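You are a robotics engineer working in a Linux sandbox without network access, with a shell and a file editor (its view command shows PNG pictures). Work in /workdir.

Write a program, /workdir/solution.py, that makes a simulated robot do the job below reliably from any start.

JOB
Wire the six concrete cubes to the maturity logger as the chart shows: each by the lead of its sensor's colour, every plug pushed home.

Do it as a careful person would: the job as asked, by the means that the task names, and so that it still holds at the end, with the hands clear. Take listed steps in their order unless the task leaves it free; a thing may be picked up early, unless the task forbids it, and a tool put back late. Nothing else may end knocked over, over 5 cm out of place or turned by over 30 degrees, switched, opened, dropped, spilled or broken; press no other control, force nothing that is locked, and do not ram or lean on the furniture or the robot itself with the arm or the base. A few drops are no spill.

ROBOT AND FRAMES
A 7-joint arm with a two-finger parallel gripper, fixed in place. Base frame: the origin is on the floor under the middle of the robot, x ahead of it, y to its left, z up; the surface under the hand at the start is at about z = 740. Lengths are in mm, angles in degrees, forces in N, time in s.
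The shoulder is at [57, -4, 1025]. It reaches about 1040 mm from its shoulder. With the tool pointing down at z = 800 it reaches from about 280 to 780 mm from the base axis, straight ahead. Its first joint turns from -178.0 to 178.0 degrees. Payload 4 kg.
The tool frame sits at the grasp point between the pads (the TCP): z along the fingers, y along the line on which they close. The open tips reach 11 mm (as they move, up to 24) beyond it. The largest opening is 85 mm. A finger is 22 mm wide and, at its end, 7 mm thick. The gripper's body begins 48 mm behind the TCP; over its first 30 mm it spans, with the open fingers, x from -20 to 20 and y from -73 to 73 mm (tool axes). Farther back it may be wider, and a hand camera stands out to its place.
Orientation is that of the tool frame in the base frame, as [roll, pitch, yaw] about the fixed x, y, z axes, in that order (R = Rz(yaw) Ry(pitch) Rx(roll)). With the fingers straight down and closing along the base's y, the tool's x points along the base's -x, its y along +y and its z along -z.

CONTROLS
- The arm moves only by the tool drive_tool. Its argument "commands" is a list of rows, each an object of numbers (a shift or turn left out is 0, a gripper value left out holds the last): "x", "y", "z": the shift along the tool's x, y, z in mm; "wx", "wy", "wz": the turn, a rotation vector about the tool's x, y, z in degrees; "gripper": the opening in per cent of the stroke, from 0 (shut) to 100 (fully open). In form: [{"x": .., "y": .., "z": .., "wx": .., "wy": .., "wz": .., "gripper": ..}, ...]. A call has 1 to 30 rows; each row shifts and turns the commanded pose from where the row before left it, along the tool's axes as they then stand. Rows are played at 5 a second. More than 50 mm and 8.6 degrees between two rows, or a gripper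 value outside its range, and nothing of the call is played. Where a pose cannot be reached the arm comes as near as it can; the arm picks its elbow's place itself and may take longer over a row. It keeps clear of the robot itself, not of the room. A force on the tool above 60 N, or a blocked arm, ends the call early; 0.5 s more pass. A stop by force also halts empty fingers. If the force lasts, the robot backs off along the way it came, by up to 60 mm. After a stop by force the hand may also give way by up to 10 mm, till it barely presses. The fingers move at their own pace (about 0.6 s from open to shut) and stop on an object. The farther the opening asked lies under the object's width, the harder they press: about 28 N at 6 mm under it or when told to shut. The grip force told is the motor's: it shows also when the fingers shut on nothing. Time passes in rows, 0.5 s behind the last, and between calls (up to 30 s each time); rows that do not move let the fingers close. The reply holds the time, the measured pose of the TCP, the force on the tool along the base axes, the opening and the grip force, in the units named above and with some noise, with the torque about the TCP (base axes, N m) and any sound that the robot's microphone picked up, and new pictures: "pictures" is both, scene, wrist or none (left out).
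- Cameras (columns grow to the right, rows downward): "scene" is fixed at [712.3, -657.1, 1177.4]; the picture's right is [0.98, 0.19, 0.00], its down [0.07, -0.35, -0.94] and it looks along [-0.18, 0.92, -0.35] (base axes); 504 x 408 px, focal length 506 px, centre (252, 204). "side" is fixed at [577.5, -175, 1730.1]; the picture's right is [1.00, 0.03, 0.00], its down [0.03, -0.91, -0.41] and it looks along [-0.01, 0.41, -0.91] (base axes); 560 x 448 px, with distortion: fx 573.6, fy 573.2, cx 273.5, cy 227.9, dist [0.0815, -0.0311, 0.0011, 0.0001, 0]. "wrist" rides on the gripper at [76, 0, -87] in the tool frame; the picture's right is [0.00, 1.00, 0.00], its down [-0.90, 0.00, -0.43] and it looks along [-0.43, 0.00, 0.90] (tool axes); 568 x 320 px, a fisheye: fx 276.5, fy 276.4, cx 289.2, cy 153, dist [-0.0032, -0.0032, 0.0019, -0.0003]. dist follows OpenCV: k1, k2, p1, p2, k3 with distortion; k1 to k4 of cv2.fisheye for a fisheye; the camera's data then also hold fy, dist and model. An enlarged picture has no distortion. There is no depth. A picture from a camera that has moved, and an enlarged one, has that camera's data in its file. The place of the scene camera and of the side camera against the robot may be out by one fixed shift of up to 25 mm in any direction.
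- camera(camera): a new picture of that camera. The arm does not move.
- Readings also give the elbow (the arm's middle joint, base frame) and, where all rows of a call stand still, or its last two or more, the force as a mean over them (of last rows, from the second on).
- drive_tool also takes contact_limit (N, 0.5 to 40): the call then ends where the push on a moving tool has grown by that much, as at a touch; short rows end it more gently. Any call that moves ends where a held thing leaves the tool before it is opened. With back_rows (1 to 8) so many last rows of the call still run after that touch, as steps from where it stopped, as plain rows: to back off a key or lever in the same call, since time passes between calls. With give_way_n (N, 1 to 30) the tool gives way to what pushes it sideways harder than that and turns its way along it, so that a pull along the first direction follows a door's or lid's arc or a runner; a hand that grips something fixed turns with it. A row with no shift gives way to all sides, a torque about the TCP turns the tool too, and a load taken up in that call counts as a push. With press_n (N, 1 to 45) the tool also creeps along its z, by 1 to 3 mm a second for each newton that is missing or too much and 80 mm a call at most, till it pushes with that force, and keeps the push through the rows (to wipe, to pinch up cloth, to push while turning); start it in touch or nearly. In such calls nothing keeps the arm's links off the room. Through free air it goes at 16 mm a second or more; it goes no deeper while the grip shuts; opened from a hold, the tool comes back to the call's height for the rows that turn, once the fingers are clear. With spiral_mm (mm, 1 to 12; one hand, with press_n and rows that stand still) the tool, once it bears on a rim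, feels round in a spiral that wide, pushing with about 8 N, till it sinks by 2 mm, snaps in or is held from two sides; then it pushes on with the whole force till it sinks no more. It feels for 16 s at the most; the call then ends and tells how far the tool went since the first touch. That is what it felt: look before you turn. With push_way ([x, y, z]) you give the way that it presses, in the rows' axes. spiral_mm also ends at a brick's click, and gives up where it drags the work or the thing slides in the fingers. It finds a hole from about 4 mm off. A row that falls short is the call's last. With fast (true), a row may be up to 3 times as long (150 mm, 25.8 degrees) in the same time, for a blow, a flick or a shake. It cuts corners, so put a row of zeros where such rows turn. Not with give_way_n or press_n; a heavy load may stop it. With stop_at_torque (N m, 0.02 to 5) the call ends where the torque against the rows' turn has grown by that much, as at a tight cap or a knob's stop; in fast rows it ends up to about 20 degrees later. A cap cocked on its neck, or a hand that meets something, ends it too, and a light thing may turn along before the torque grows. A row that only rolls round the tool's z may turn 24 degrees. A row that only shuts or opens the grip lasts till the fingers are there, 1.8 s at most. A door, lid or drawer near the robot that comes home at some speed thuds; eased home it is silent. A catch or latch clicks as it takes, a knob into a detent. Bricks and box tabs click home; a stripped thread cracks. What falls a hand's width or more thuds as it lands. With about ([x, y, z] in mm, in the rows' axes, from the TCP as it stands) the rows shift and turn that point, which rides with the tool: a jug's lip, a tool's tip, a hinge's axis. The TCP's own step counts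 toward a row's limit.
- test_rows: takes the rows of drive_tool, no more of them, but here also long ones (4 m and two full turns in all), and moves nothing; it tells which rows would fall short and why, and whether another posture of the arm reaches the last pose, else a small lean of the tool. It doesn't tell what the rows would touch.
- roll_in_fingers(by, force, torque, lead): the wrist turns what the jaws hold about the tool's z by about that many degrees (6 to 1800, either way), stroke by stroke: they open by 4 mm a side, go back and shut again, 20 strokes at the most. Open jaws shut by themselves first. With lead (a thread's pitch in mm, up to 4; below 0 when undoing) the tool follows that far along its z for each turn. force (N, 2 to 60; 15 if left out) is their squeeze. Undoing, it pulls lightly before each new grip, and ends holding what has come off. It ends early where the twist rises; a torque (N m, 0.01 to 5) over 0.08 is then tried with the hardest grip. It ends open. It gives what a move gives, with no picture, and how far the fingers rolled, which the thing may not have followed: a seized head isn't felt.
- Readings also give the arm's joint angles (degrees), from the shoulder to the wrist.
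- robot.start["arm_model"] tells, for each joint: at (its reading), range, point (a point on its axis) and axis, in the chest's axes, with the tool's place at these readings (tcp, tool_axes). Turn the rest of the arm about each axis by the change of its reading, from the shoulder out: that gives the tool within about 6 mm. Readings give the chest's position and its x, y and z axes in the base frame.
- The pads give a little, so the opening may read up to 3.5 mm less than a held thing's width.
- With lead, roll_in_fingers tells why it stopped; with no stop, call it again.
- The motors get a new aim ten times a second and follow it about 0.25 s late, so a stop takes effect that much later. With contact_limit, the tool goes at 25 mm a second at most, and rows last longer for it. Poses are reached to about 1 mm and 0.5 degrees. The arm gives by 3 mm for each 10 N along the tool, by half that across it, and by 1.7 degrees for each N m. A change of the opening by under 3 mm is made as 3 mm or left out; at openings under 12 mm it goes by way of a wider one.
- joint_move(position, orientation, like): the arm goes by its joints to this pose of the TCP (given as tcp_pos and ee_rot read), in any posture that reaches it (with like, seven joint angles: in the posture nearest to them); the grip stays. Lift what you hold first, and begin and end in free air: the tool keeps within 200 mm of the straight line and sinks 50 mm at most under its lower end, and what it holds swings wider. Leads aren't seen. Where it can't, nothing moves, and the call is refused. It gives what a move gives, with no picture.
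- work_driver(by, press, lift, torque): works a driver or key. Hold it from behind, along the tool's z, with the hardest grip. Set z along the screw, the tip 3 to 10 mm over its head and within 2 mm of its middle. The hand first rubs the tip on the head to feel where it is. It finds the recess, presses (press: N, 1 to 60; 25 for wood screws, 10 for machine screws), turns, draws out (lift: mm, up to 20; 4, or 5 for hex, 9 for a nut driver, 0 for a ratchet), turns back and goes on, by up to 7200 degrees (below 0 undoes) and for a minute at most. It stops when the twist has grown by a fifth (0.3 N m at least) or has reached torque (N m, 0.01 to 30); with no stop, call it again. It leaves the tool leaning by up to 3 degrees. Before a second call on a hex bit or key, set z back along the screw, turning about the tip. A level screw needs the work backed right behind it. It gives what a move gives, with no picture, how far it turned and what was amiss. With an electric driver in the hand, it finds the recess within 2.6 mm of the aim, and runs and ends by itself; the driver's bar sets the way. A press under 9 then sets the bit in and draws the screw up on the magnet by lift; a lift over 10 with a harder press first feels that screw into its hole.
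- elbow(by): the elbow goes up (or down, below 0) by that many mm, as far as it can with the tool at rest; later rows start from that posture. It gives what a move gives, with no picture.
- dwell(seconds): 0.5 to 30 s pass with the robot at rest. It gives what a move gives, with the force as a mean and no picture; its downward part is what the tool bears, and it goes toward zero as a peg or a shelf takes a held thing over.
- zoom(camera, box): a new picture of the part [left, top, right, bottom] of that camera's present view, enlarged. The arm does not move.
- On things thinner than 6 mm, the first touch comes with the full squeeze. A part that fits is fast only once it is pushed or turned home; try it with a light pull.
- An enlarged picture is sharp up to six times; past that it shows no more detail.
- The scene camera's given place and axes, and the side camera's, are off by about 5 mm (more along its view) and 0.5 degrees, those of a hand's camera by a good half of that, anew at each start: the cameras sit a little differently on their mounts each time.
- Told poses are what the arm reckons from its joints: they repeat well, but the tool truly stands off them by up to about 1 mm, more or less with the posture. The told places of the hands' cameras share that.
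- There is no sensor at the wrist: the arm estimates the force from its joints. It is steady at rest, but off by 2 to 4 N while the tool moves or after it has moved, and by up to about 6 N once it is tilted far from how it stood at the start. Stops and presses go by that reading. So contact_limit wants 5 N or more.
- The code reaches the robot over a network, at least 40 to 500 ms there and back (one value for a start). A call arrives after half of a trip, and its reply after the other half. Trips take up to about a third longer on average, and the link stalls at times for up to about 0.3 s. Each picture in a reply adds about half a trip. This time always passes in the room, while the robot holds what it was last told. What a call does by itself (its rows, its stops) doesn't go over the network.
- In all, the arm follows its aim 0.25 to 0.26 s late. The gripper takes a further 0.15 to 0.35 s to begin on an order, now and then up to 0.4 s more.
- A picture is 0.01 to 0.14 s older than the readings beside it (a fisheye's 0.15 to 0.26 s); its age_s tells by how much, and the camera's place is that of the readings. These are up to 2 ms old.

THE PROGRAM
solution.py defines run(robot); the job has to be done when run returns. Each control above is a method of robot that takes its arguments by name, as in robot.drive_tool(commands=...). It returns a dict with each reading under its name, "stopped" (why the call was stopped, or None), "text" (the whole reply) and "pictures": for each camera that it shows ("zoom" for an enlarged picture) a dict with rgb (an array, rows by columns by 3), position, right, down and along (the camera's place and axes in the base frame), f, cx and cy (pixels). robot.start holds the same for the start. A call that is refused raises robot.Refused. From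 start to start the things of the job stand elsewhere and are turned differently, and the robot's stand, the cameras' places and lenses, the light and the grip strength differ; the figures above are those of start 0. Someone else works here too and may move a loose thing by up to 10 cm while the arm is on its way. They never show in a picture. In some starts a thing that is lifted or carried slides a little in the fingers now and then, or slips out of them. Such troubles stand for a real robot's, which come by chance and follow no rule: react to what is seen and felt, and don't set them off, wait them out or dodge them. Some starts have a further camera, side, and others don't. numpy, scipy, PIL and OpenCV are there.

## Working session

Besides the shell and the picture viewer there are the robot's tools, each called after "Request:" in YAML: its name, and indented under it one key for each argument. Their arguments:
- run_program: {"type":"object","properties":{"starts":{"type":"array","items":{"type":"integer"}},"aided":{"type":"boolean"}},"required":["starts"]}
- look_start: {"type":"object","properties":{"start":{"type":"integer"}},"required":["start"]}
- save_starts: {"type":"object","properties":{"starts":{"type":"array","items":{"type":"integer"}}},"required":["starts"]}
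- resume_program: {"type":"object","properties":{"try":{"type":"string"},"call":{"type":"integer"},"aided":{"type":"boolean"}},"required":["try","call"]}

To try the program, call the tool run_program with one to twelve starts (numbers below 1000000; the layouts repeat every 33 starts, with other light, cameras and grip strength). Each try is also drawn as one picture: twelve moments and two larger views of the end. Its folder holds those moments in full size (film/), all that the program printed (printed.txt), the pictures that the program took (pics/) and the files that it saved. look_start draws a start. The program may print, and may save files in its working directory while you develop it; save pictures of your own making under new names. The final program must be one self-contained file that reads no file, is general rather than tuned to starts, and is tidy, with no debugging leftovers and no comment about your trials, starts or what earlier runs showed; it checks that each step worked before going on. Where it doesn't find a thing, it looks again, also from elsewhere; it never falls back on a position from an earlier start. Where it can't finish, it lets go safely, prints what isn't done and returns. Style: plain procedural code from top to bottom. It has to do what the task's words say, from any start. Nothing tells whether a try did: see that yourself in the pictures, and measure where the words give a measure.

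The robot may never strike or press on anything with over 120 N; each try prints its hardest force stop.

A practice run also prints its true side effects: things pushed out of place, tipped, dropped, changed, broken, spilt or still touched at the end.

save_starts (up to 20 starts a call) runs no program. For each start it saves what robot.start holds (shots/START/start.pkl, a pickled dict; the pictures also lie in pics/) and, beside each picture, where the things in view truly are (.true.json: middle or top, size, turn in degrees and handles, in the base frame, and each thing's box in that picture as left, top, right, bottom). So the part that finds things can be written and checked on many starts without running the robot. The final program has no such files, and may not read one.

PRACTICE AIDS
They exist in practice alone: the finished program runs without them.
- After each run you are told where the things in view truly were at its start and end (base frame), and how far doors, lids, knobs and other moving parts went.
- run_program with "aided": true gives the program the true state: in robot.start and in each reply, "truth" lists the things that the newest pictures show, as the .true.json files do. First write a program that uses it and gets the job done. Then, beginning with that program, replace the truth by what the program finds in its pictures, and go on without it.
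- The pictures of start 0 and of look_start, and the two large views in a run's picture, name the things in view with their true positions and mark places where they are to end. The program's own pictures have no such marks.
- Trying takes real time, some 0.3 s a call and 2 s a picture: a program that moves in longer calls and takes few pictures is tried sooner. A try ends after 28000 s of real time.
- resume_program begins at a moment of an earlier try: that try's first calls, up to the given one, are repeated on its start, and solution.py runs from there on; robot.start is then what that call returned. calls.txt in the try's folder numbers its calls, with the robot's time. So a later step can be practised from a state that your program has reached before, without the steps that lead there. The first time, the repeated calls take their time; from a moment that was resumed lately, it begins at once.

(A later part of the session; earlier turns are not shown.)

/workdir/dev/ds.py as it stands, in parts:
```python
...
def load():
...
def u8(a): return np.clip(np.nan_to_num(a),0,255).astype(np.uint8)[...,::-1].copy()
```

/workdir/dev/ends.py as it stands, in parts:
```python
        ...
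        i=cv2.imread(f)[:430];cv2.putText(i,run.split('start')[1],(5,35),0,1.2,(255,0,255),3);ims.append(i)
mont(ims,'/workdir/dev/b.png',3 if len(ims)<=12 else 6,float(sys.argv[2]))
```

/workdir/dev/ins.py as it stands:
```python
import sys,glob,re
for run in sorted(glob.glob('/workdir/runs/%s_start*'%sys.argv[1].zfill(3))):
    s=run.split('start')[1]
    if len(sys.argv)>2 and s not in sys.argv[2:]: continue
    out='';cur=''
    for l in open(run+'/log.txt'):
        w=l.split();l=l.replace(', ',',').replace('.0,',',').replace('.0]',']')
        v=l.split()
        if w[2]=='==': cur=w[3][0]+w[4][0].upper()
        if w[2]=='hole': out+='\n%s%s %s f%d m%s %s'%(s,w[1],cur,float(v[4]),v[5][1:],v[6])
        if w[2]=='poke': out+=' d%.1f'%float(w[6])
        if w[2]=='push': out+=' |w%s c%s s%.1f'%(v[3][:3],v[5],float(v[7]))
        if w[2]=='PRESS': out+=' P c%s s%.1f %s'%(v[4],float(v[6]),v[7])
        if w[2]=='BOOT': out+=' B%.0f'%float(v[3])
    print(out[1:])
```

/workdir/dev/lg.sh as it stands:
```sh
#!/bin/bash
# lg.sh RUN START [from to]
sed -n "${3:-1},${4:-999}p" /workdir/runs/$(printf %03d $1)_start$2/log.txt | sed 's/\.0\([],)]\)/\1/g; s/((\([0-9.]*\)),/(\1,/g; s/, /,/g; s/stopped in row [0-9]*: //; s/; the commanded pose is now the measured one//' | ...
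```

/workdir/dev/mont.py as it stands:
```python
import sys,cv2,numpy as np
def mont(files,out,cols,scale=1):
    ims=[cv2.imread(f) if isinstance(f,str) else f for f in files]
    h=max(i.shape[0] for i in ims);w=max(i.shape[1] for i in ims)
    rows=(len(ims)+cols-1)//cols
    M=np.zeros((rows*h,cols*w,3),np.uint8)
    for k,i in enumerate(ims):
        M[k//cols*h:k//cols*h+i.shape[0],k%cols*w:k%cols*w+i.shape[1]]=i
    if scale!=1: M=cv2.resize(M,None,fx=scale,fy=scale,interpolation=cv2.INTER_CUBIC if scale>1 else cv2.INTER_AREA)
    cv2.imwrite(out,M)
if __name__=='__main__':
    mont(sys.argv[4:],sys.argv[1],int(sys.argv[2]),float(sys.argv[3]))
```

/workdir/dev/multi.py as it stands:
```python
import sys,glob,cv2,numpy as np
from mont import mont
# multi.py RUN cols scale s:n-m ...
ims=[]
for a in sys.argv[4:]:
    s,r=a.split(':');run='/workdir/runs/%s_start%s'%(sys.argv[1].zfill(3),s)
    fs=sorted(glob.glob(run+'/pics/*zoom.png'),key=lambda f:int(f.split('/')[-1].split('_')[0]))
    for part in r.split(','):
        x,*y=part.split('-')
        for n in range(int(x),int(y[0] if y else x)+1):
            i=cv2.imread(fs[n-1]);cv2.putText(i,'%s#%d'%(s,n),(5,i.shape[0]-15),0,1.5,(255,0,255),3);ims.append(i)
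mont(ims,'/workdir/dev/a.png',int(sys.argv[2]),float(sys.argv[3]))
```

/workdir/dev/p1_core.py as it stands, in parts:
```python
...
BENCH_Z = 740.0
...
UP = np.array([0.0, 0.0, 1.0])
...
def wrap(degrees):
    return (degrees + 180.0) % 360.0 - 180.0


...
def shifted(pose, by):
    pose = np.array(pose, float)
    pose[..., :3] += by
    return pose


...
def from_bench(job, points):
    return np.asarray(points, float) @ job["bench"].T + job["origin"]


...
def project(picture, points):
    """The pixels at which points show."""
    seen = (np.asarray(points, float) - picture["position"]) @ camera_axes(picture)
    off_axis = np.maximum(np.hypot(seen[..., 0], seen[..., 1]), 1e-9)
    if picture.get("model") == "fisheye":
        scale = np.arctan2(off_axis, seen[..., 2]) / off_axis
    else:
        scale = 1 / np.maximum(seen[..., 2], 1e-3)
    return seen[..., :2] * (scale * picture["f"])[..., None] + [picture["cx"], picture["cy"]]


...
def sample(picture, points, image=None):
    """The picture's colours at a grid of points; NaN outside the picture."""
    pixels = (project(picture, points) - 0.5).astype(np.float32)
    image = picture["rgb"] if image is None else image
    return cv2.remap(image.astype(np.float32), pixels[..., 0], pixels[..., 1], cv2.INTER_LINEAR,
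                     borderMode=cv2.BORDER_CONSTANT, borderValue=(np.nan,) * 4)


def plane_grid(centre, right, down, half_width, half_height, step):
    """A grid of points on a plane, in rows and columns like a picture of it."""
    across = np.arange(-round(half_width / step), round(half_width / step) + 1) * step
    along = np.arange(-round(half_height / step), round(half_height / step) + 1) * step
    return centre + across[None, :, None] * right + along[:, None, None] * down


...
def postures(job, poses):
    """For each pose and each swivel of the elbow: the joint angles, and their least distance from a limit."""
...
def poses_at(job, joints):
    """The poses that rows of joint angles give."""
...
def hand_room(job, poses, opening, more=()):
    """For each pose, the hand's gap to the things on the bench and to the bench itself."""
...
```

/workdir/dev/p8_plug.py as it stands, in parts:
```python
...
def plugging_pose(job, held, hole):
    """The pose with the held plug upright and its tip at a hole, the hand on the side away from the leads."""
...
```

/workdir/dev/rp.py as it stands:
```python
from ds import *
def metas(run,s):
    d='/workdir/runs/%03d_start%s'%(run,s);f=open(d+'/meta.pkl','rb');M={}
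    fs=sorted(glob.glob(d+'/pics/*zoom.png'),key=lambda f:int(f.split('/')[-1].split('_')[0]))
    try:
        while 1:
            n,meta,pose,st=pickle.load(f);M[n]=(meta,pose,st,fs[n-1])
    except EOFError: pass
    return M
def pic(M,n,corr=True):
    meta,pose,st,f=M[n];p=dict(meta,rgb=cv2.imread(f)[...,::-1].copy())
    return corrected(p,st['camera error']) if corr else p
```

```bash
cd /workdir; for r in 012 013; do cat runs/${r}_start2/printed.txt; tail -4 runs/${r}_start2/solution.py | cut -c1-200; grep -n "^STEPS\|^MIDDLE" runs/${r}_start2/solution.py; done; python3 dev/ins.py 11
```

```text
boot 0.0
[-2.1  0.6 -1.5]
[ 0.  0. -3.] [-0.7  0.4 -2.9] 0.0 [-0.1  0.4  0. ] 0.0  
[ 0.  0. -6.] [-0.8  0.6 -5.9] 0.0 [ 0.3 -0.1 -0.2] 0.0  
[ 0.  0. -9.] [-1.   0.3 -8.7] 0.0 [ 0.8 -0.1  0.2] 0.0  
[  0.   0. -12.] [ -0.6  -0.2 -11.9] 0.0 [ 0.8 -0.6 -0.4] 0.0  
[  0.   0. -15.] [ -0.5   0.3 -15.1] 0.0 [ 0.4 -0.5 -0.3] 0.0  
[  0.   0. -18.] [ -0.7   0.3 -18.1] 0.0 [-0.3 -0.4  0.8] 0.0  
[  1.   0. -18.] [  0.8   0.4 -18.1] 0.0 [ 0.2 -0.5  0.3] 0.0  
[  2.   0. -18.] [  0.8   0.3 -18.1] 0.0 [ 0.2 -0.5  0.3] 0.0  
[  3.   0. -18.] [  2.1   0.5 -18. ] 0.0 [-0.6 -0.8 -0.3] 0.0  
[  4.   0. -18.] [  3.7   0.4 -18.2] 0.0 [-0.5 -0.6 -0.1] 0.0  
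[  5.   0. -18.] [  4.5  -0.3 -18.3] 0.0 [-1.  -0.3  0. ] 0.0  
[  4.   0. -18.] [  3.6   0.2 -18.1] 0.0 [-0.9  0.1  0.2] 0.0  
[  3.   0. -18.] [  2.3   0.4 -18.4] 0.0 [-0.8  0.4  0.5] 0.0  
[  2.   0. -18.] [  0.7   0.2 -18.1] 0.0 [-1.3 -0.2  0.4] 0.0  
[  1.   0. -18.] [  0.7   0.2 -18.2] 0.0 [-1.2  0.   0.4] 0.0  
[  0.   0. -18.] [ -0.7   0.1 -17.9] 0.0 [-0.8  0.3 -0.1] 0.0  
[ -1.   0. -18.] [ -1.5   0.7 -18.3] 0.0 [-0.8  0.1 -0.1] 0.0  
[ -2.   0. -18.] [ -3.    0.5 -17.3] 0.0 [-1.1  0.2 -0.2] 0.0  
[ -3.   0. -18.] [ -3.    0.5 -17.4] 0.0 [-1.2  0.3 -0.1] 0.0  
[ -4.   0. -18.] [ -4.2   0.2 -17.2] 0.0 [-1.   0.5 -0.9] 0.0  
[ -5.   0. -18.] [ -5.8   0.  -17.2] 0.0 [-0.5  0.  -0.4] 0.0  
[ -4.   0. -18.] [ -4.5   0.1 -17.3] 0.0 [-1.   0.7 -1.1] 0.0  
[ -3.   0. -18.] [ -4.5   0.1 -17.3] 0.0 [-1.   0.6 -1.2] 0.0  
[ -2.   0. -18.] [ -2.9   0.4 -17.2] 0.0 [-0.7  0.7 -0.6] 0.0  
[ -1.   0. -18.] [ -1.4   0.6 -18.2] 0.0 [-0.3  1.  -0.6] 0.0  
[  0.   0. -18.] [ -0.7  -0.  -17.9] 0.0 [ 0.1  0.6 -0.8] 0.0  
[  0.   1. -18.] [ -0.8   1.3 -18.2] 0.0 [-0.3  0.6 -0.7] 0.0  
[  0.   2. -18.] [ -0.3   2.  -18.2] 0.0 [-0.4  0.1 -0.8] 0.0  
[  0.   3. -18.] [ -1.1   2.9 -17.9] 0.0 [-0.3 -0.2 -0.8] 0.0  
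[  0.   2. -18.] [ -1.    2.9 -17.9] 0.0 [-0.4 -0.1 -0.9] 0.0  
[  0.   1. -18.] [ -0.9   1.5 -17.9] 0.0 [-1.2  0.5 -1.2] 0.0  
[  0.   0. -18.] [ -0.7   0.1 -18. ] 0.0 [-0.9  0.8 -1. ] 0.0  
[  0.  -1. -18.] [ -0.4  -1.1 -18. ] 0.0 [-0.8  0.5 -1.1] 0.0  
[  0.  -2. -18.] [ -0.4  -1.1 -18.1] 0.0 [-0.9  0.5 -1.1] 0.0  
[  0.  -3. -18.] [ -0.3  -2.5 -17.9] 0.0 [-0.9  0.2 -0.9] 0.0  
        print(total, (ways @ d[:3]).round(1), '%.1f' % d[4], (ways @ (r['wrist_force'] - f0)).round(1), r['gripper_width'], r.get('heard') or '', r['stopped'] or '')
        if k == 4: shots()
        if r['stopped'] or job['clicks']: break
    shots()
479:MIDDLE=np.array([-2.08,0,25.57]); STEPS=np.array([[0,0,-3.]]*6+[[1,0,0]]*5+[[-1,0,0]]*10+[[1,0,0]]*5+[[0,1,0]]*3+[[0,-1,0]]*6)
[ 3.53400000e+02 -2.70300000e+02  8.35200000e+02 -1.75335321e+02
 -4.03000430e+01 -7.62668168e-02]
depth 7.800000000000068 [ 0.00000000e+00  0.00000000e+00 -7.80000000e+00  5.96272234e-03
 -1.29142402e-04  2.28800353e-01] [-1.3, 0.4, -1.9] stopped in row 13: the force on the tool changed by as much as was asked; the commanded pose now lies on the row's line, as far along as the tool got
boot 6.6
[-1.5  0.6 -3.1]
[ 0.  0. -3.] [ 0.3 -0.8 -0.8] -0.3 [ 0.9 -0.9  6.5] 6.2  
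[ 0.  0. -6.] [ 0.1 -0.3 -0.5] -0.5 [ 1.3 -1.2 10.9] 6.2  
[ 0.  0. -9.] [-0.   0.3 -0.6] -0.8 [ 1.  -0.8 17. ] 6.2  
[  0.   0. -12.] [-0.   0.5 -0.8] -1.1 [ 2.2 -1.5 23.1] 6.2  
[  0.   0. -15.] [ 0.1  1.2 -1. ] -1.3 [ 3.3 -1.5 29.3] 6.2  
[  0.   0. -18.] [ 0.5  1.8 -2.2] -1.5 [ 4.8 -2.5 34.4] 6.6  
[  1.5   0.  -18. ] [ 0.5  1.9 -2.3] -1.6 [ 2.2 -2.2 33.9] 6.6  
[  3.   0. -18.] [ 2.7  0.8 -8.8] -1.0 [ 3.2 -3.3 21.6] 6.6 snap 
        print(total, (ways @ d[:3]).round(1), '%.1f' % d[4], (ways @ (r['wrist_force'] - f0)).round(1), r['gripper_width'], r.get('heard') or '', r['stopped'] or '')
        if k == 4: shots()
        if r['stopped'] or job['clicks']: break
    shots()
479:MIDDLE=np.array([-2.08,0,25.57]); STEPS=np.array([[0,0,-3.]]*6+[[1.5,0,0]]*3+[[-1.5,0,0]]*6+[[1.5,0,0]]*3+[[0,1.5,0]]*2+[[0,-1.5,0]]*4)
0#34 wL f-85 m.84 [1.7,-0.4] d8.4 |w6.5 c1 s7.4
0#39 wS f-130 m.99 [0.3,-1.8] d10.1 |w6.5 c1 s4.9
0#45 rL f-80 m.85 [0.5,-0.7] d9.0
0#49 rS f-125 m.99 [1.7,-0.7] d9.0 |w6.5 c1 s8.7
0#54 yL f-80 m.83 [1.3,-0.5] d6.9 |w5.6 c1 s10.4
0#60 yS f-65 m.99 [0.9,0.5] d7.7 B11 |w2.7 c1 s6.6 B3
0#69 gL f-110 m.82 [2.7,-0.3] d7.9 |w6.0 c0 s0.9 P c0 s4.5 [-13,-3,46] B12 |w2.7 c0 s0.5 P c0 s2.5 [-14,-4,45] B3
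0#91 gS f-120 m.91 [1.6,0.6] d1.4 d6.5 |w5.6 c0 s4.7 P c0 s7.8 [-8,-11,45] B12 |w2.4 c1 s6.5 B2
0#99 pS f-105 m.98 [0.9,-1.7] d4.7 d5.7 B0
0#105 pS f-105 m.98 [1,-1.5] d0.5 d0.7 d8.7 |w7.1 c0 s3.5 P c0 s3.6 [-6,-1,4] |w6.8 c0 s1.9 P c0 s4.5 [-6,0,4] |w6.8 c0 s1.6 P c0 s4.6 [-5,-2,3]
13#14 wL f-85 m.16 [-2.6,3.3] d2.1 d11.8 |w7.2 c1 s4.2
13#20 wS f-165 m.99 [4.4,0.7] d0.8 d1.1 d0.9 d1.1 d1.2 d1.1 d1.2 d1.2 d1.6 d1.4 d-0.3 d1.6 d1.6 d1.6 d1.4 d1.8 d1.6
13#30 bL f-60 m.83 [-0.6,-1.3] d13.0 |w7.2 c1 s3.3
13#40 bS f-70 m.99 [-1.6,-0.8] d1.3 d1.4 d9.8 |w7.2 c1 s5.5
13#46 rL f90 m.16 [-3.1,-2.9] d0.8 d12.7 |w6.7 c1 s4.7
13#52 rS f-135 m.99 [1.6,-5.3] d2.5 d2.5 d12.0 B11 |w6.5 c1 s4.0
13#61 yL f-80 m.17 [-3.6,-2.3] d1.9 d10.2 |w6.0 c1 s6.1
13#75 gL f-80 m.84 [2.3,-1.7] d1.1 d1.3 d10.9 |w7.2 c1 s4.4
13#86 pL f-75 m.67 [2.7,-1.5] d5.4 d11.2 |w7.2 c1 s5.7
13#92 gS f-115 m.28 [-3.4,-7.3] d0.1 d0.6 d0.5 d0.6 d0.5 d0.3 d0.7 d0.3 d0.6 d0.6 d0.5 d0.7 d0.5 d0.5 d0.6 d0.5 d0.7
13#97 gS f-115 m.28 [-3.5,-7.1] d2.6 d2.7 d2.7 d2.7 d3.0 d2.7 d2.7 d15.0 |w2.9 c0 s1.4 P c0 s3.8 [4,5,44] B3 B12 B2
13#112 pS f-85 m.94 [5.8,-2.1] d7.0 |w6.5 c0 s1.8 P c0 s4.2 [-5,14,44] B11 |w5.5 c1 s7.3
15#14 bL f-95 m.83 [1.2,0.5] d10.6 |w7.1 c1 s5.1
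15#20 bS f-75 m.97 [1.2,0.7] d10.7 |w7.8 c1 s5.7
15#25 wL f-85 m.84 [-1.5,0.9] d9.9 |w6.8 c1 s3.9
15#31 wS f-70 m.98 [-1.9,1.9] d9.9 |w6.8 c1 s4.4
15#36 yL f-100 m.82 [-1.7,0.5] d8.2 |w6.5 c0 s0.3 P c0 s4.2 [-9,10,44] B12 |w5.6 c0 s0.5 P c0 s6.8 [-8,9,41]
15#52 yS f-85 m.98 [-0.6,-0.2] d8.1 B12 |w5.6 c0 s0.2 P c0 s2.4 [-12,15,40] B12
15#67 rL f-95 m.82 [1.5,0.8] d8.1 |w6.5 c1 s5.4
15#73 rS f-155 m.98 [-0.2,1] d9.6 |w6.5 c1 s4.3
15#85 gL f-105 m.84 [-0.5,0.5] d12.7
15#90 pL f-90 m.80 [-0,1] d10.0 |w6.8 c1 s3.8
15#95 gS f-25 m.89 [0.6,-1.3] d0.6 d8.4 |w6.8 c1 s5.8
15#102 pS f-125 m.92 [-2.8,-0.6] d3.0 d8.6 B12 |w5.9 c0 s1.5 P c1 s15.6 [-2,4,1]
2#13 wL f-85 m.85 [-0.2,0] d8.5 |w6.6 c0 s2.7 P c0 s3.4 [-7,6,45] B12 |w5.9 c0 s6.7 P c0 s7.3 [-9,8,44]
2#22 wL f-85 m.14 [-2.6,2.4] d-4.8 d-4.7 d-4.8 d-4.7 d-4.7 d-4.6 d-4.8 d5.7 |w3.9 c0 s11.8 P c0 s13.9 [-11,-0,44] B4 B12 B0
2#45 bL f-65 m.85 [0,0] d8.8 |w6.6 c1 s6.8
2#51 bS f-75 m.99 [0.2,-0.1] d7.8 |w6.6 c0 s2.1 P c0 s4.1 [-6,6,45] B12 |w5.9 c0 s6.2 P c0 s8.0 [-9,8,46]
2#73 yL f-95 m.84 [-0.6,0.3] d6.3 |w6.2 c0 s3.9 P c0 s4.9 [-10,8,44] B12 |w4.7 c0 s-0.3 P c1 s5.2 [-11,5,44]
2#84 yS f-65 m.99 [-0.6,0.1] d7.3 |w6.6 c1 s8.4
2#89 rL f0 m.04 [1,-1.8] d12.3 |w7.4 c1 s4.6
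2#94 rS f-125 m.98 [1.7,0.4] d1.2 d0.9 d8.2 |w6.6 c0 s3.3 P c1 s8.9 [-4,2,1]
2#101 pL f-70 m.58 [-0.2,0.1] d-5.2 d-4.4 d-4.3 d-4.3 d-4.0 d-4.1 d-4.3 d-3.7 d-3.7 d-3.6 d-3.7 d-3.6 d-3.7 d-0.3 d3.7 d-4.9 d-4.7
2#104 pL f-70 m.42 [0,0] d12.1 |w7.0 c1 s5.4
2#112 gL f-80 m0.01 [3.5,2.5] d6.3 |w6.6 c0 s5.6 P c1 s10.8 [-12,2,44]
2#124 gS f-115 m.86 [1.9,1.1] d8.3 |w6.6 c1 s8.0
6#13 wL f-85 m.87 [-0.4,0.2] d9.9 |w6.8 c1 s5.8
6#18 wS f-140 m.99 [-0.1,-0.8] d9.3 |w6.8 c1 s5.5
6#24 bL f-75 m.87 [0.2,0.1] d8.4 |w6.4 c1 s12.5
6#30 bS f-75 m.99 [1.3,-0.2] d7.4 |w6.4 c0 s2.0 P c0 s4.6 [-12,-1,45] B12 |w4.8 c0 s0.1 P c0 s2.2 [-13,-3,45]
6#44 rL f-70 m.85 [0.3,-0.1] d7.7 |w6.4 c0 s1.1 P c0 s4.0 [-6,-8,44] B12 |w5.6 c0 s1.7 P c0 s6.5 [-8,-9,45]
6#51 rL f-70 m.42 [1.2,-0.3] d-12.3 d-10.5 d-10.6 d-10.4 d-10.1 d-10.0 d-3.0 d-1.1 d-2.4 d-1.9 d-1.7 d-1.6 d-1.7 d5.7
6#63 yL f-90 m.85 [-1.3,0.1] d0.8 d9.1 |w6.4 c0 s-0.2 P c0 s2.6 [-8,-4,44] B12 |w5.6 c0 s0.2 P c0 s5.7 [-11,-7,45]
6#77 yS f-60 m.99 [0.1,-0.4] d2.5 d8.4 |w6.4 c0 s2.0 P c0 s5.8 [-17,-3,42] B12 |w5.6 c0 s1.5 P c0 s9.4 [-18,-4,40]
6#96 gL f-90 m.86 [0,0] d8.4 |w6.4 c0 s0.7 P c0 s3.3 [-9,-6,46] B12 |w6.0 c0 s1.8 P c0 s5.6 [-9,-5,46]
6#103 gL f-90 m.22 [0.3,0.3] d6.8
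6#111 pL f-85 m.84 [-0.1,0.4] d3.2 d-2.7 d-2.5 d-2.4 d3.2 d3.0 d-2.6 d-2.2 d-2.7 d-2.6 d-2.2 d-2.3 d-2.7 d-2.5 d-2.5 d-2.6 d-2.3
6#114 pL f-85 m.84 [-0.1,0.2] d11.8
6#126 pS f-90 m.98 [-1,-0.4] d2.0 d7.3 B11 |w6.0 c1 s7.3
```

```bash
cd /workdir; dev/lg.sh 11 13 | grep -v "poke\|  way" | cut -c1-200 | head -120; ls shots | tr '\n' ' '; python3 - <<'E'
import json,glob
for f in glob.glob('shots/13/pics/*.true.json'):
    d=json.load(open(f))
    print(f,[(x['name'],x.get('centre') or x.get('top')) for x in d['things'] if 'plug' not in x['name']])
E
```

```text
56 #7 logger 0.98 [320.8,-220.5,790.1] 272.07 [-0.6,-1.7,6,-1.1,0.2,-2.1] [6,6,6,6,6,6] [-229.8,-252.8,1024.9]
60 #7   REFUSED it found no way there; nothing moved [274.6,78,1069.1,2.1,18,-0] [-35.8,-33.6,-29.3,122.4,-20.1,70.3,14.2]
67 #9 cubes {'yellow': [317,-2],'white': [-185,20],'blue': [195,19],'purple': [447,26],'green': [-444,16],'red': [-311,39]}
75 #10 chart {'green': 4,'red': 1,'white': 5,'blue': 2,'yellow': 6,'purple': 3} [16.4,351.5,0]
75 #10 == white logger
87 #11 white [(0.94,[20,130],31),(0.93,[2,161],31)] (62,[0,10,0])
95 #12  near [(0.99,[-0.5,-0.1],1),(0.98,[29.2,19],2)]
103 #12  take False touch 1.14 width 12.00 miss 3.07
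105 #12  spot [20,290] turn 0.00 cost 12.80
110 #12  laid True 0.64 12.00
114 #12  flip [21,67]
122 #13  near [(1,[-3.2,-2.1],2)]
130 #13  take True touch 1.13 width 11.50 miss 2.31
143 #14  hole facing -85.00 0.16 [-2.6,3.3] width 11.50
161 #16  push 7.20 click 1 sunk 4.20 [1,-0,1]
165 #17 == white sensor
174 #18 white [(0.94,[1,164],31)] (21,[-8,50,0])
174 #18  flip [168,143]
204 #19  near [(1,[-0.9,-2.2],1)]
212 #19  take True touch 1.23 width 11.50 miss 2.72
233 #20  hole facing -165.00 0.99 [4.4,0.7] width 11.50
290 #21  spot [-60,170] turn -15.00 cost 8.13
308 #21  laid True 1.04 11.50
312 #21  flip [193,41]
320 #22  near [(0.97,[-2.8,-0.2],-4)]
328 #22  take True touch 0.43 width 11.50 miss 2.46
344 #22  CARRY FAILED 11.50
344 #22  spot [-80,170] turn 0.00 cost 1.61
361 #22  laid True 1.03 11.50
364 #22  flip [193,40]
372 #23  near [(0.97,[-2.5,0.1],-1)]
380 #23  take True touch 0.63 width 11.50 miss 2.34
397 #23  CARRY FAILED 11.50
397 #23  spot [-80,170] turn 0.00 cost 0.19
413 #23  laid True 0.95 11.50
417 #23  flip [193,40]
425 #24  near [(0.97,[-2.7,-0.6],-1)]
432 #24  take True touch 0.53 width 11.50 miss 2.03
449 #24  CARRY FAILED 11.50
449 #24  spot [-80,170] turn 0.00 cost 0.25
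466 #24  laid True 1.19 11.50
469 #24  flip [191,40]
478 #25  near [(0.97,[-2.7,0.3],1)]
485 #25  take True touch 0.53 width 11.50 miss 2.10
502 #25  CARRY FAILED 11.50
502 #25  spot [-80,170] turn 0.00 cost 0.22
518 #25  laid True 1.06 11.50
521 #25  flip [193,40]
530 #26  near [(0.97,[-1.6,-0],1)]
538 #26  take True touch 0.63 width 12.00 miss 2.33
554 #26  CARRY FAILED 11.50
554 #26  spot [-80,170] turn 0.00 cost 0.11
570 #26  laid True 0.71 11.50
573 #26 == blue logger
594 #27 blue [(0.9,[129,101],176),(0.95,[129,136],178)] (68,[-180,20,-7])
606 #28  near [(1,[29,4],2),(0.98,[-5.8,3.4],-2)]
614 #28  take False touch 1.03 width 12.00 miss 2.36
616 #28  spot [20,170] turn 0.00 cost 10.27
623 #28  laid True 1.28 12.00
626 #28  flip [109,80]
662 #29  near [(1,[0.3,4.1],2)]
670 #29  take True touch 1.23 width 11.50 miss 2.69
687 #30  hole facing -60.00 0.83 [-0.6,-1.3] width 11.50
700 #31  push 7.20 click 1 sunk 3.26 [1,2,1]
705 #32 == blue sensor
731 #33 blue [(0.92,[118,154],-151)] (75,[0,10,0])
743 #34  near [(0.91,[-2.7,2.1],0)]
750 #34  take False touch 11.14 width 0.00 miss 11.27
765 #35 blue [(0.93,[117,155],-152)] (79,[-180,-10,0])
774 #36  near [(0.86,[-4.9,-0.1],-2)]
780 #36  take False touch 11.94 width 0.00 miss 12.95
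788 #37 blue [(0.93,[117,155],-152)] (81,[160,20,0])
798 #38  near [(0.97,[-6.6,-0.4],0)]
806 #38  take False touch 4.69 width 11.50 miss 5.27
808 #38  spot [0,150] turn -15.00 cost 12.36
816 #38  laid True 0.72 11.50
820 #38  flip [179,63]
842 #39  near [(1,[0.5,1.5],15)]
850 #39  take True touch 1.23 width 11.50 miss 2.98
865 #40  hole facing -70.00 0.99 [-1.6,-0.8] width 11.50
887 #42  push 7.20 click 1 sunk 5.52 [0,2,0]
891 #43 == red logger
915 #44 red [(0.96,[105,282],166),(0.97,[87,253],165)] (20,[-8,50,0])
915 #44  flip [22,67]
932 #45  near [(1,[-29,12.8],1),(1,[0.6,-3.8],-3)]
940 #45  take True touch 0.43 width 11.50 miss 1.63
955 #46  hole facing 90.00 0.16 [-3.1,-2.9] width 11.50
972 #48  push 6.70 click 1 sunk 4.68 [0,1,0]
977 #49 == red sensor
984 #50 red [(0.98,[76,242],144)] (12,[0,50,0])
984 #50  flip [19,96]
997 #51  near [(1,[1.9,-2.5],-1)]
1006 #51  take True touch 0.23 width 11.30 miss 1.82
1018 #52  hole facing -135.00 0.99 [1.6,-5.3] width 11.50
1037 #54  BOOT 11.30
1045 #55  push 6.50 click 1 sunk 4.03 [1,0,1]
1049 #56 == yellow logger
1062 #57 yellow [(0.77,[-143,262],4),(0.72,[-151,230],-14)] (81,[-10,20,0])
1075 #58  near [(1,[4.9,-4.6],0),(1,[-28.6,1.9],-19)]
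1084 #58  take False touch 2.74 width 11.50 miss 4.02
1086 #58  spot [-80,290] turn 15.00 cost 8.00
1091 #58  laid True 1.27 11.30
1094 #58  flip [14,62]
1104 #59  near [(1,[-1.4,-0.1],-2)]
1113 #59  take False touch 0.99 width 11.50 miss 2.91
1114 #59  spot [-80,290] turn 0.00 cost 0.91
1119 #59  laid True 1.49 11.50
1122 #59  flip [13,62]
1128 #60  near [(0.94,[0.1,1.1],6),(0.67,[-60.9,46.2],163)]
1136 #60  take True touch 0.63 width 11.50 miss 2.18
1149 #61  hole facing -80.00 0.17 [-3.6,-2.3] width 11.50
1167 #63  push 6.00 click 1 sunk 6.10 [1,3,1]
1171 #64 == yellow sensor
1219 #71 == green logger
1226 #72 green [(0.99,[32,131],140),(0.98,[3,197],-11)] (62,[0,10,0])
1237 #73  near [(0.98,[1,0.6],-2)]
1246 #73  take False touch 1.14 width 11.30 miss 2.83
1247 #73  spot [0,250] turn 0.00 cost 9.70
1253 #73  laid True 0.87 11.50
1256 #73  flip [136,83]
0 1 10 100 1000 11 12 13 14 15 16 17 18 19 2 20 21 22 23 24 25 26 27 28 29 3 30 31 32 33 34 35 4 5 6 66 67 7 8 9 shots/13/pics/000_wrist.true.json [('green probe lead', [554.0, -39.0, 743.0]), ('red probe lead', [532.0, -476.0, 744.0]), ('white probe lead', [432.0, -57.0, 742.0]), ('blue probe lead', [433.0, -518.0, 742.0]), ('yellow probe lead', [564.0, 106.0, 743.0]), ('purple probe lead', [498.0, -483.0, 742.0])]
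shots/13/pics/000_side.true.json [('green probe lead', [554.0, -39.0, 743.0]), ('red probe lead', [532.0, -476.0, 744.0]), ('white probe lead', [432.0, -57.0, 742.0]), ('blue probe lead', [433.0, -518.0, 742.0]), ('yellow probe lead', [564.0, 106.0, 743.0]), ('purple probe lead', [498.0, -483.0, 742.0])]
shots/13/pics/000_scene.true.json [('green probe lead', [554.0, -39.0, 743.0]), ('red probe lead', [532.0, -476.0, 744.0]), ('white probe lead', [432.0, -57.0, 742.0]), ('blue probe lead', [433.0, -518.0, 742.0]), ('yellow probe lead', [564.0, 106.0, 743.0]), ('purple probe lead', [498.0, -483.0, 742.0])]
```

```bash
cd /workdir; dev/lg.sh 11 13 | grep -v "poke\|  way" | cut -c1-200 | tail -n +120 | tail -75; ls runs/011_start13/film; python3 - <<'E'
import cv2,glob,numpy as np
fs=sorted(glob.glob('runs/011_start13/film/*.png'))
ims=[cv2.imread(f) for f in fs]
print(ims[0].shape)
E
```

```text
1256 #73  flip [136,83]
1276 #74  near [(1,[2.6,1],-17),(0.83,[-49.7,-8.2],-149)]
1284 #74  take True touch 1.33 width 11.50 miss 3.25
1304 #75  hole facing -80.00 0.84 [2.3,-1.7] width 11.50
1325 #77  push 7.20 click 1 sunk 4.43 [0,0,1]
1329 #78 == purple logger
1358 #79 purple [(0.98,[94,176],-178),(0.98,[93,202],176)] (28,[-8,50,0])
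1358 #79  flip [138,85]
1384 #80  near [(0.98,[24.8,3.9],-11),(0.97,[-1.4,2.7],-4)]
1388 #80  take True touch 9.53 width 0.00 miss 9.67
1412 #81 purple [(0.98,[94,176],-178),(0.98,[94,204],173)] (62,[0,10,0])
1427 #82  near [(0.99,[26.6,2.2],-9),(0.98,[-1.5,0.9],0)]
1433 #82  take False touch 5.44 width 0.00 miss 5.93
1448 #83 purple [(0.98,[94,176],-179),(0.98,[94,205],173)] (62,[-180,10,0])
1458 #84  near [(1,[24.8,1],-8),(1,[-3.7,-0.5],1)]
1466 #84  take False touch 1.24 width 11.50 miss 3.12
1468 #84  spot [40,150] turn 0.00 cost 4.70
1472 #84  laid True 0.67 11.50
1476 #84  flip [138,82]
1501 #85  near [(0.99,[1.3,4.2],2),(0.68,[59.2,-49.2],170)]
1509 #85  take True touch 1.03 width 11.50 miss 2.49
1522 #86  hole facing -75.00 0.67 [2.7,-1.5] width 11.50
1540 #88  push 7.20 click 1 sunk 5.70 [0,1,2]
1545 #89 == green sensor
1567 #90 green [(0.98,[2,204],-8)] (35,[16,50,0])
1567 #90  flip [174,94]
1595 #91  near [(1,[-2.1,-3.7],3)]
1603 #91  take True touch 1.43 width 11.50 miss 2.99
1622 #92  hole facing -115.00 0.28 [-3.4,-7.3] width 11.50
1682 #93  spot [0,250] turn 0.00 cost 3.78
1700 #93  laid True 2.51 11.50
1704 #93  flip [218,50]
1708 #94  near []
1728 #95 green [(0.98,[-57,231],31)] (12,[0,50,0])
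1728 #95  flip [186,96]
1755 #96  near [(0.99,[1.9,-5.3],2)]
1763 #96  take True touch 1.43 width 11.50 miss 3.24
1786 #97  hole facing -115.00 0.28 [-3.5,-7.1] width 11.50
1826 #99  push 2.90 click 0 sunk 1.36 [1,-1,5]
1828 #99  PRESS click 0 sunk 3.76 [4,5,44]
1828 #99  BOOT 2.90
1834 #100  BOOT 12.00
1840 #101  BOOT 1.70
1915 #109 == purple sensor
1921 #110 purple [(0.98,[86,211],-169)] (31,[-16,50,0])
1921 #110  flip [235,84]
1942 #111  near [(0.97,[-1.6,0.4],-4)]
1950 #111  take True touch 1.13 width 11.50 miss 2.59
1966 #112  hole facing -85.00 0.94 [5.8,-2.1] width 11.50
1980 #113  push 6.50 click 0 sunk 1.82 [-2,9,29]
1982 #113  PRESS click 0 sunk 4.22 [-5,14,44]
1988 #114  BOOT 11.30
1998 #115  push 5.50 click 1 sunk 7.32 [0,5,25]
2049 #118   REFUSED it found no way there; nothing moved [296.2,-268.6,1043.9,-55.1,37.9,0] [-41.5,-15.2,0,132.2,18.4,27,-27.2]
00_0s.png
01_61s.png
02_111s.png
03_183s.png
04_288s.png
05_453s.png
06_751s.png
07_931s.png
08_1148s.png
09_1423s.png
10_1758s.png
11_2055s.png
(400, 640, 3)
```

View /workdir/runs/011_start13/film.png

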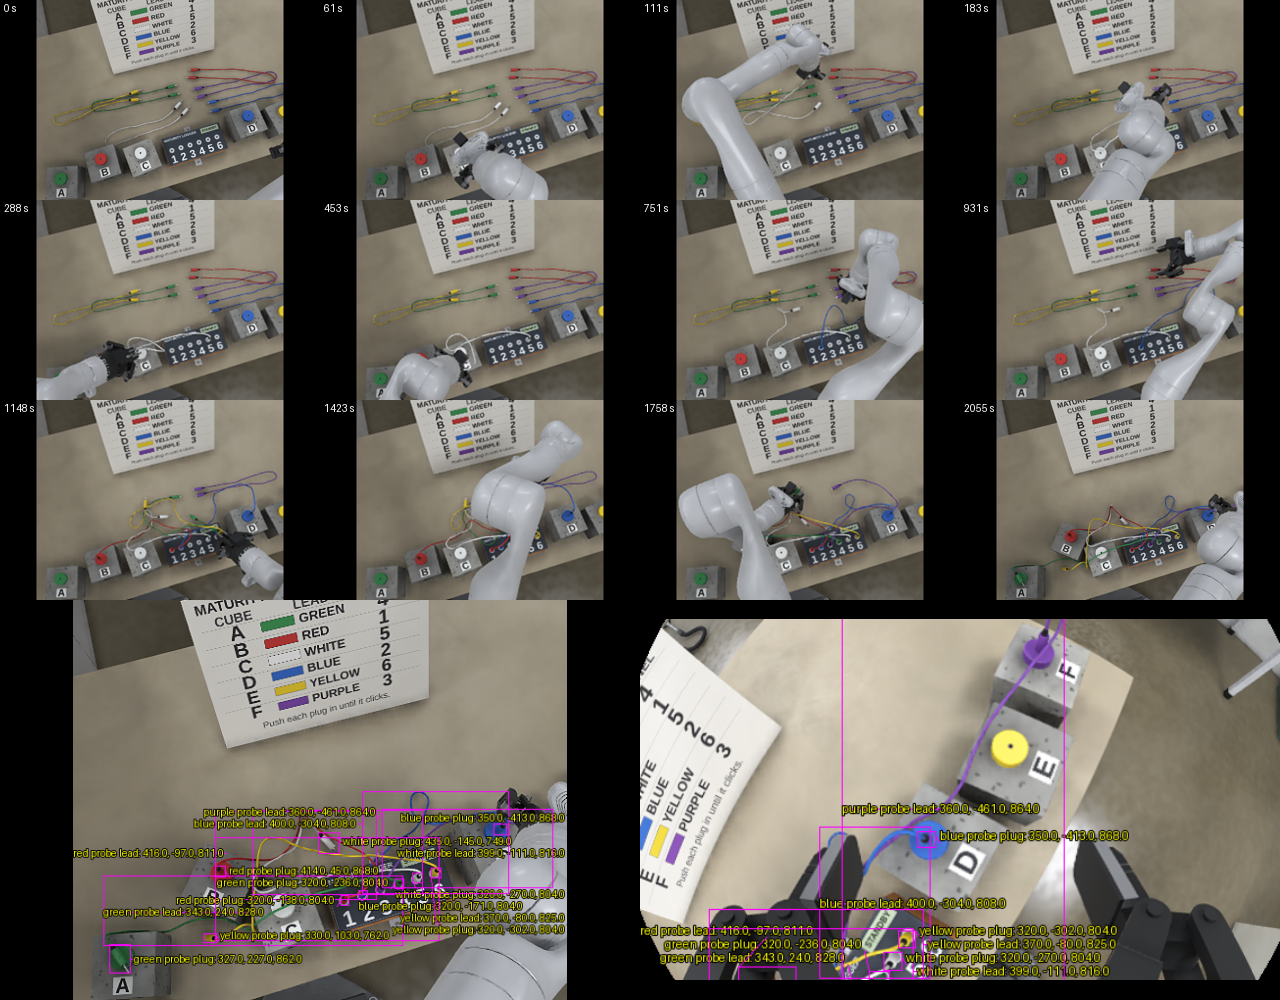

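```bash
cd /workdir; python3 dev/multi.py 11 3 0.62 13:57,60,65-68; python3 -c "
import cv2;print(cv2.imread('/workdir/dev/a.png').shape)"
```

```text
(704, 1056, 3)
```

View /workdir/dev/a.png

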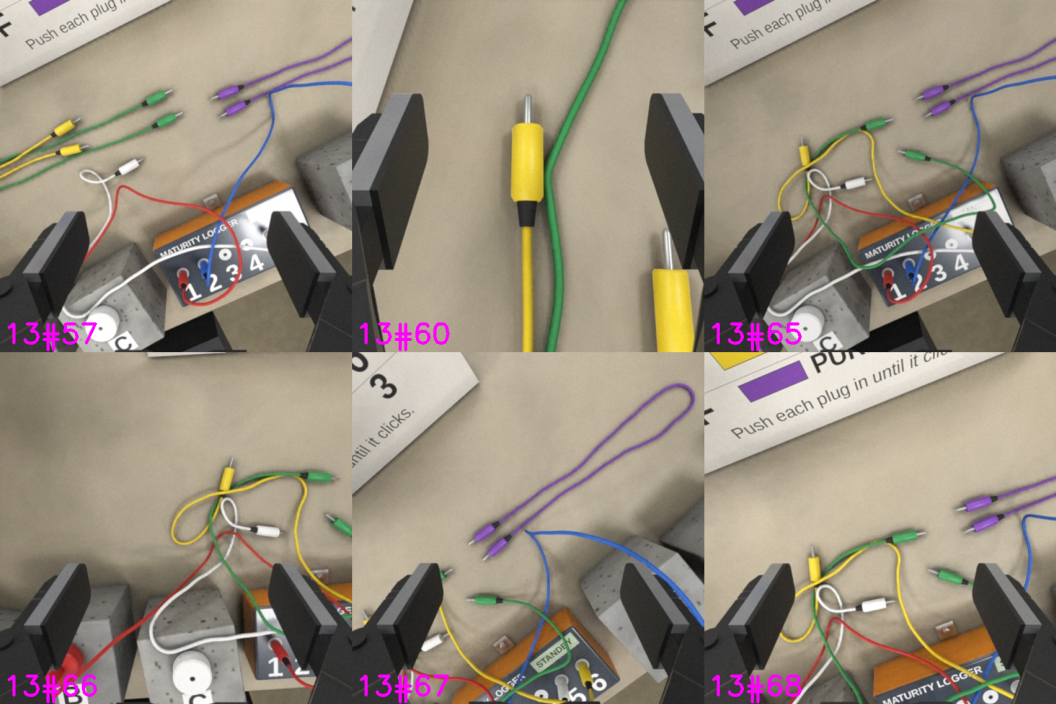

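```bash
cd /workdir; grep -B3 -A1 "CARRY FAILED" runs/011_start{0,13,15}/log.txt | grep -v "^--" | cut -d/ -f2- | sed 's/\.0\([],)]\)/\1/g; s/, /,/g; s/log.txt//' | cut -c1-170 | awk 'NR<=60'; awk '$0 ~ /t *=? *3[34][0-9]/' runs/011_start13/calls.txt | head -20 | cut -c1-250; head -5 runs/011_start13/calls.txt | cut -c1-250
```

```text
011_start13/-320 #22  near [((0.97),[-2.8,-0.2],-4)]
011_start13/-328 #22  take True touch 0.43 width 11.50 miss 2.46
011_start13/-330 #22   way 92.87 n 5 turn -169.39 top 940.00 q [66,23,89,126,152,-57,-33]
011_start13/:344 #22  CARRY FAILED 11.50
011_start13/-344 #22  spot [-80,170] turn 0.00 cost 1.61
011_start13/-372 #23  near [((0.97),[-2.5,0.1],-1)]
011_start13/-380 #23  take True touch 0.63 width 11.50 miss 2.34
011_start13/-382 #23   way 92.73 n 5 turn -168.78 top 940.00 q [67,23,90,127,152,-56,-34]
011_start13/:397 #23  CARRY FAILED 11.50
011_start13/-397 #23  spot [-80,170] turn 0.00 cost 0.19
011_start13/-425 #24  near [((0.97),[-2.7,-0.6],-1)]
011_start13/-432 #24  take True touch 0.53 width 11.50 miss 2.03
011_start13/-434 #24   way 91.89 n 5 turn -167.23 top 940.00 q [66,23,89,127,152,-57,-33]
011_start13/:449 #24  CARRY FAILED 11.50
011_start13/-449 #24  spot [-80,170] turn 0.00 cost 0.25
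011_start13/-478 #25  near [((0.97),[-2.7,0.3],1)]
011_start13/-485 #25  take True touch 0.53 width 11.50 miss 2.10
011_start13/-487 #25   way 92.84 n 5 turn -168.80 top 940.00 q [66,23,90,127,152,-57,-33]
011_start13/:502 #25  CARRY FAILED 11.50
011_start13/-502 #25  spot [-80,170] turn 0.00 cost 0.22
011_start13/-530 #26  near [((0.97),[-1.6,-0],1)]
011_start13/-538 #26  take True touch 0.63 width 12.00 miss 2.33
011_start13/-539 #26   way 93.24 n 5 turn -169.53 top 940.00 q [66,23,89,127,152,-57,-33]
011_start13/:554 #26  CARRY FAILED 11.50
011_start13/-554 #26  spot [-80,170] turn 0.00 cost 0.11
011_start15/-584 #42  near [((0.96),[-2.7,0.8],-1)]
011_start15/-592 #42  take True touch 0.83 width 11.50 miss 1.60
011_start15/-594 #42   way 26.44 n 4 turn 88.38 top 1030.00 q [-52,23,34,98,120,-64,102]
011_start15/:607 #42  CARRY FAILED 11.50
011_start15/-607 #42  spot [-180,230] turn 0.00 cost 5.17
011_start15/-849 #49  near [((0.98),[-0.3,2.7],10)]
011_start15/-857 #49  take True touch 0.63 width 12.10 miss 2.55
011_start15/-858 #49   way 27.24 n 5 turn 43.27 top 1030.00 q [-52,23,35,98,120,-64,102]
011_start15/:871 #49  CARRY FAILED 11.50
011_start15/-871 #49  spot [-240,90] turn 0.00 cost 3.21
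1 6.4 s joint_move
2 7.5 s dwell
3 7.5 s zoom
4 9.1 s joint_move
5 10.1 s dwell
```

```bash
cd /workdir; cat dev/ds.py | head -30; cat > dev/t11.py <<'E'
from rp import *
np.set_printoptions(precision=1,suppress=True,linewidth=150)
M=metas(11,13)
meta,pose,job,f=M[20]
print(pose, job['flipped'], job['arm'])
job=M[21][2]
held=job['held']; print(held)
for fl in (False,True):
    j=dict(job,flipped=fl)
    p=plugging_pose(j,held,job['sensors']['white'])
    print(fl,p,wrap(p[3]-job['angle']),hand_room(j,shifted(p,-14*UP),18),hand_room(j,shifted(p,30*UP),18))
    for h in (30,0,-16):
        q,sp=postures(j,shifted(p,h*UP)); print(h,sp[0]); 
    print(q[0])
print(job['obstacles']['red','cube'],job['obstacles']['white','cube'])
E
python3 dev/t11.py
```

```text
import glob,pickle,sys,os,json
for _f in sorted(glob.glob('/workdir/dev/p[0-9]_*.py')): exec(open(_f).read())
from mont import mont
np.set_printoptions(suppress=True,linewidth=200)
def load():
    if os.path.exists('dev/ds.pkl'): return pickle.load(open('dev/ds.pkl','rb'))
    out={}
    for f in sorted(glob.glob('runs/007_*/data.pkl')):
        D=pickle.load(open(f,'rb'));centre,angle=D.pop('frame')
        e,m,a=fit_logger([ring_sighting(D[k],centre,angle) for k in ['log%d'%i for i in range(5)]+['over']],centre,angle)
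        s=int(f.split('start')[1].split('/')[0]);print(s,e.round(2),m.round(1),round(a,2))
        out[s]=({k:corrected(p,e) for k,p in D.items()},{'origin':m*[1,1,0],'bench':np.c_[level(a),level(a+90),UP],'angle':a})
    pickle.dump(out,open('dev/ds.pkl','wb'));return out
def u8(a): return np.clip(np.nan_to_num(a),0,255).astype(np.uint8)[...,::-1].copy()
[328.  -16.  930.1 106.8 -40.3   0.2] True {'shoulder': array([  59.9,    0. , 1024.9]), 'upper': np.float64(420.805643973557), 'fore': np.float64(314.4556248503118), 'hand': np.float64(309.50163165967314), 'range': array([[-175.,  175.],
       [-126.,  126.],
       [-175.,  175.],
       [   2.,  145.],
       [-175.,  175.],
       [-117.,  117.],
       [-175.,  175.]])}
{'colour': 'white', 'middle': array([-3.2, -0. , 26.7]), 'pin': array([ 0.6, -0. ,  0.8]), 'pose': array([ 474.7, -201.9,  765.6,  -63.6,   49.9,    0.1])}
False [328.6 -16.  899.6 107.1 -40.1   0. ] -165.0 [7.1] [51.1]
30 [-13.3   1.2  11.8  11.8  11.8  11.8  11.8  11.8  10.7]
0 [-16.8  -3.2   9.5   9.5   9.5   9.5   9.5   9.5   9.5]
-16 [-18.7  -5.6   8.4   8.4   8.4   8.4   8.4   8.4   8.4]
[[ 91.8  55.1  85.3 136.6 -26.7  34.9 116.6]
 [ 89.1  44.1  73.5 136.6  -3.6  30.9  89.8]
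 [ 81.7  33.9  57.8 136.6  20.8  33.2  61.7]
 [ 66.1  25.8  34.2 136.6  38.7  40.8  40. ]
 [ 39.7  22.4   0.  136.6  49.6  51.3  25.1]
 [ 13.3  25.8 -34.2 136.6  55.9  63.3  14.3]
 [ -2.3  33.9 -57.8 136.6  59.4  76.    5.8]
 [ -9.6  44.1 -73.5 136.6  60.8  89.   -1.7]
 [-12.3  55.1 -85.3 136.6  60.6 102.1  -9.1]]
True [328.6 -16.  899.6 107.1 -40.1   0. ] -165.0 [7.1] [51.1]
30 [-13.3  -3.1  11.8  11.8  11.8  11.8   9.3   0.6  -2. ]
0 [-16.8  -3.5   9.5   9.5   9.5   9.5   3.8  -4.1   2. ]
-16 [-18.7  -5.6   8.4   8.4   8.4   8.4   0.8  -3.3   4.1]
[[  91.8   55.1   85.3  136.6  153.3  -34.9  -63.4]
 [  89.1   44.1   73.5  136.6  176.4  -30.9  -90.2]
 [  81.7   33.9   57.8  136.6 -159.2  -33.2 -118.3]
 [  66.1   25.8   34.2  136.6 -141.3  -40.8 -140. ]
 [  39.7   22.4    0.   136.6 -130.4  -51.3 -154.9]
 [  13.3   25.8  -34.2  136.6 -124.1  -63.3 -165.7]
 [  -2.3   33.9  -57.8  136.6 -120.6  -76.  -174.2]
 [  -9.6   44.1  -73.5  136.6 -119.2  -89.   178.3]
 [ -12.3   55.1  -85.3  136.6 -119.4 -102.1  170.9]]
(array([335.4,  89.6, 790. ]), array([[ 0.1,  1. ,  0. ],
       [-1. ,  0.1,  0. ],
       [ 0. ,  0. ,  1. ]]), array([50., 50., 50.])) (array([322.4, -36.8, 790. ]), array([[ 0.1,  1. ,  0. ],
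       [-1. ,  0.1,  0. ],
       [ 0. ,  0. ,  1. ]]), array([50., 50., 50.]))
```

```bash
cd /workdir; python3 - <<'E'
import cv2,sys
sys.path.insert(0,'dev')
from mont import mont
ims=[cv2.resize(cv2.imread('shots/%d/pics/000_scene.png'%s),(504,408)) for s in (13,0,2,6,5,7)]
mont(ims,'dev/a.png',3,0.85)
E
python3 - <<'E'
import sys;sys.path.insert(0,'/workdir/dev')
from rp import *
job=metas(11,13)[21][2]
print(poses_at(job,np.array([[66,23,89,127,152,-57,-33.]])))
E
```

```text
[[323.1543236  -12.71462086 926.88843459 107.51279643   0.79765379   0.63671686]]
```

View /workdir/dev/a.png

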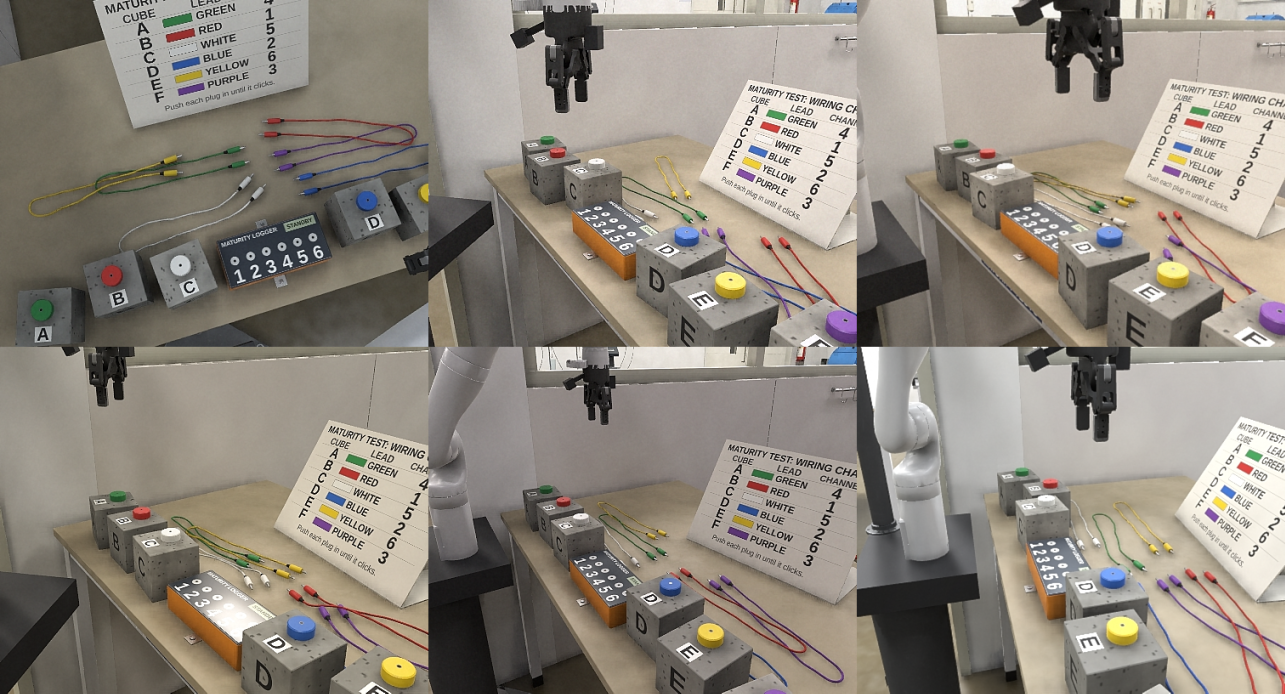

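```bash
cd /workdir; cat > dev/t12.py <<'E'
from ds import *
D=load();ims=[]
print(list(D[0][0].keys()))
for s,(P,fr) in D.items():
    g=plane_grid(from_bench(fr,[0,210,BENCH_Z+3]),fr['bench'][:,0],-fr['bench'][:,1],560,130,1.0)
    out=np.full(g.shape,np.nan,np.float32);best=np.full(g.shape[:2],1e9)
    for k,p in P.items():
        if k.startswith('log') or 'chart' in k: continue
        c=sample(p,g); d=np.linalg.norm(g-p['position'],axis=-1)/p['f']
        d=np.where(np.isnan(c[...,0]),1e9,d+(np.nan_to_num(c).max(2)<70)*5)
        out[d<best]=c[d<best];best=np.minimum(best,d)
    i=u8(out);cv2.putText(i,str(s),(5,30),0,1,(255,0,255),2);ims.append(i)
mont(ims[:6],'dev/a.png',1,1.0);mont(ims[6:],'dev/b.png',1,1.0)
E
python3 dev/t12.py
```

```text
['over', 'log0', 'log1', 'log2', 'log3', 'log4', 'row0', 'row1', 'cube0', 'cube1', 'cube2', 'cube3', 'cube4', 'cube5', 'plugs0', 'plugs1', 'plugs2', 'chart']
```

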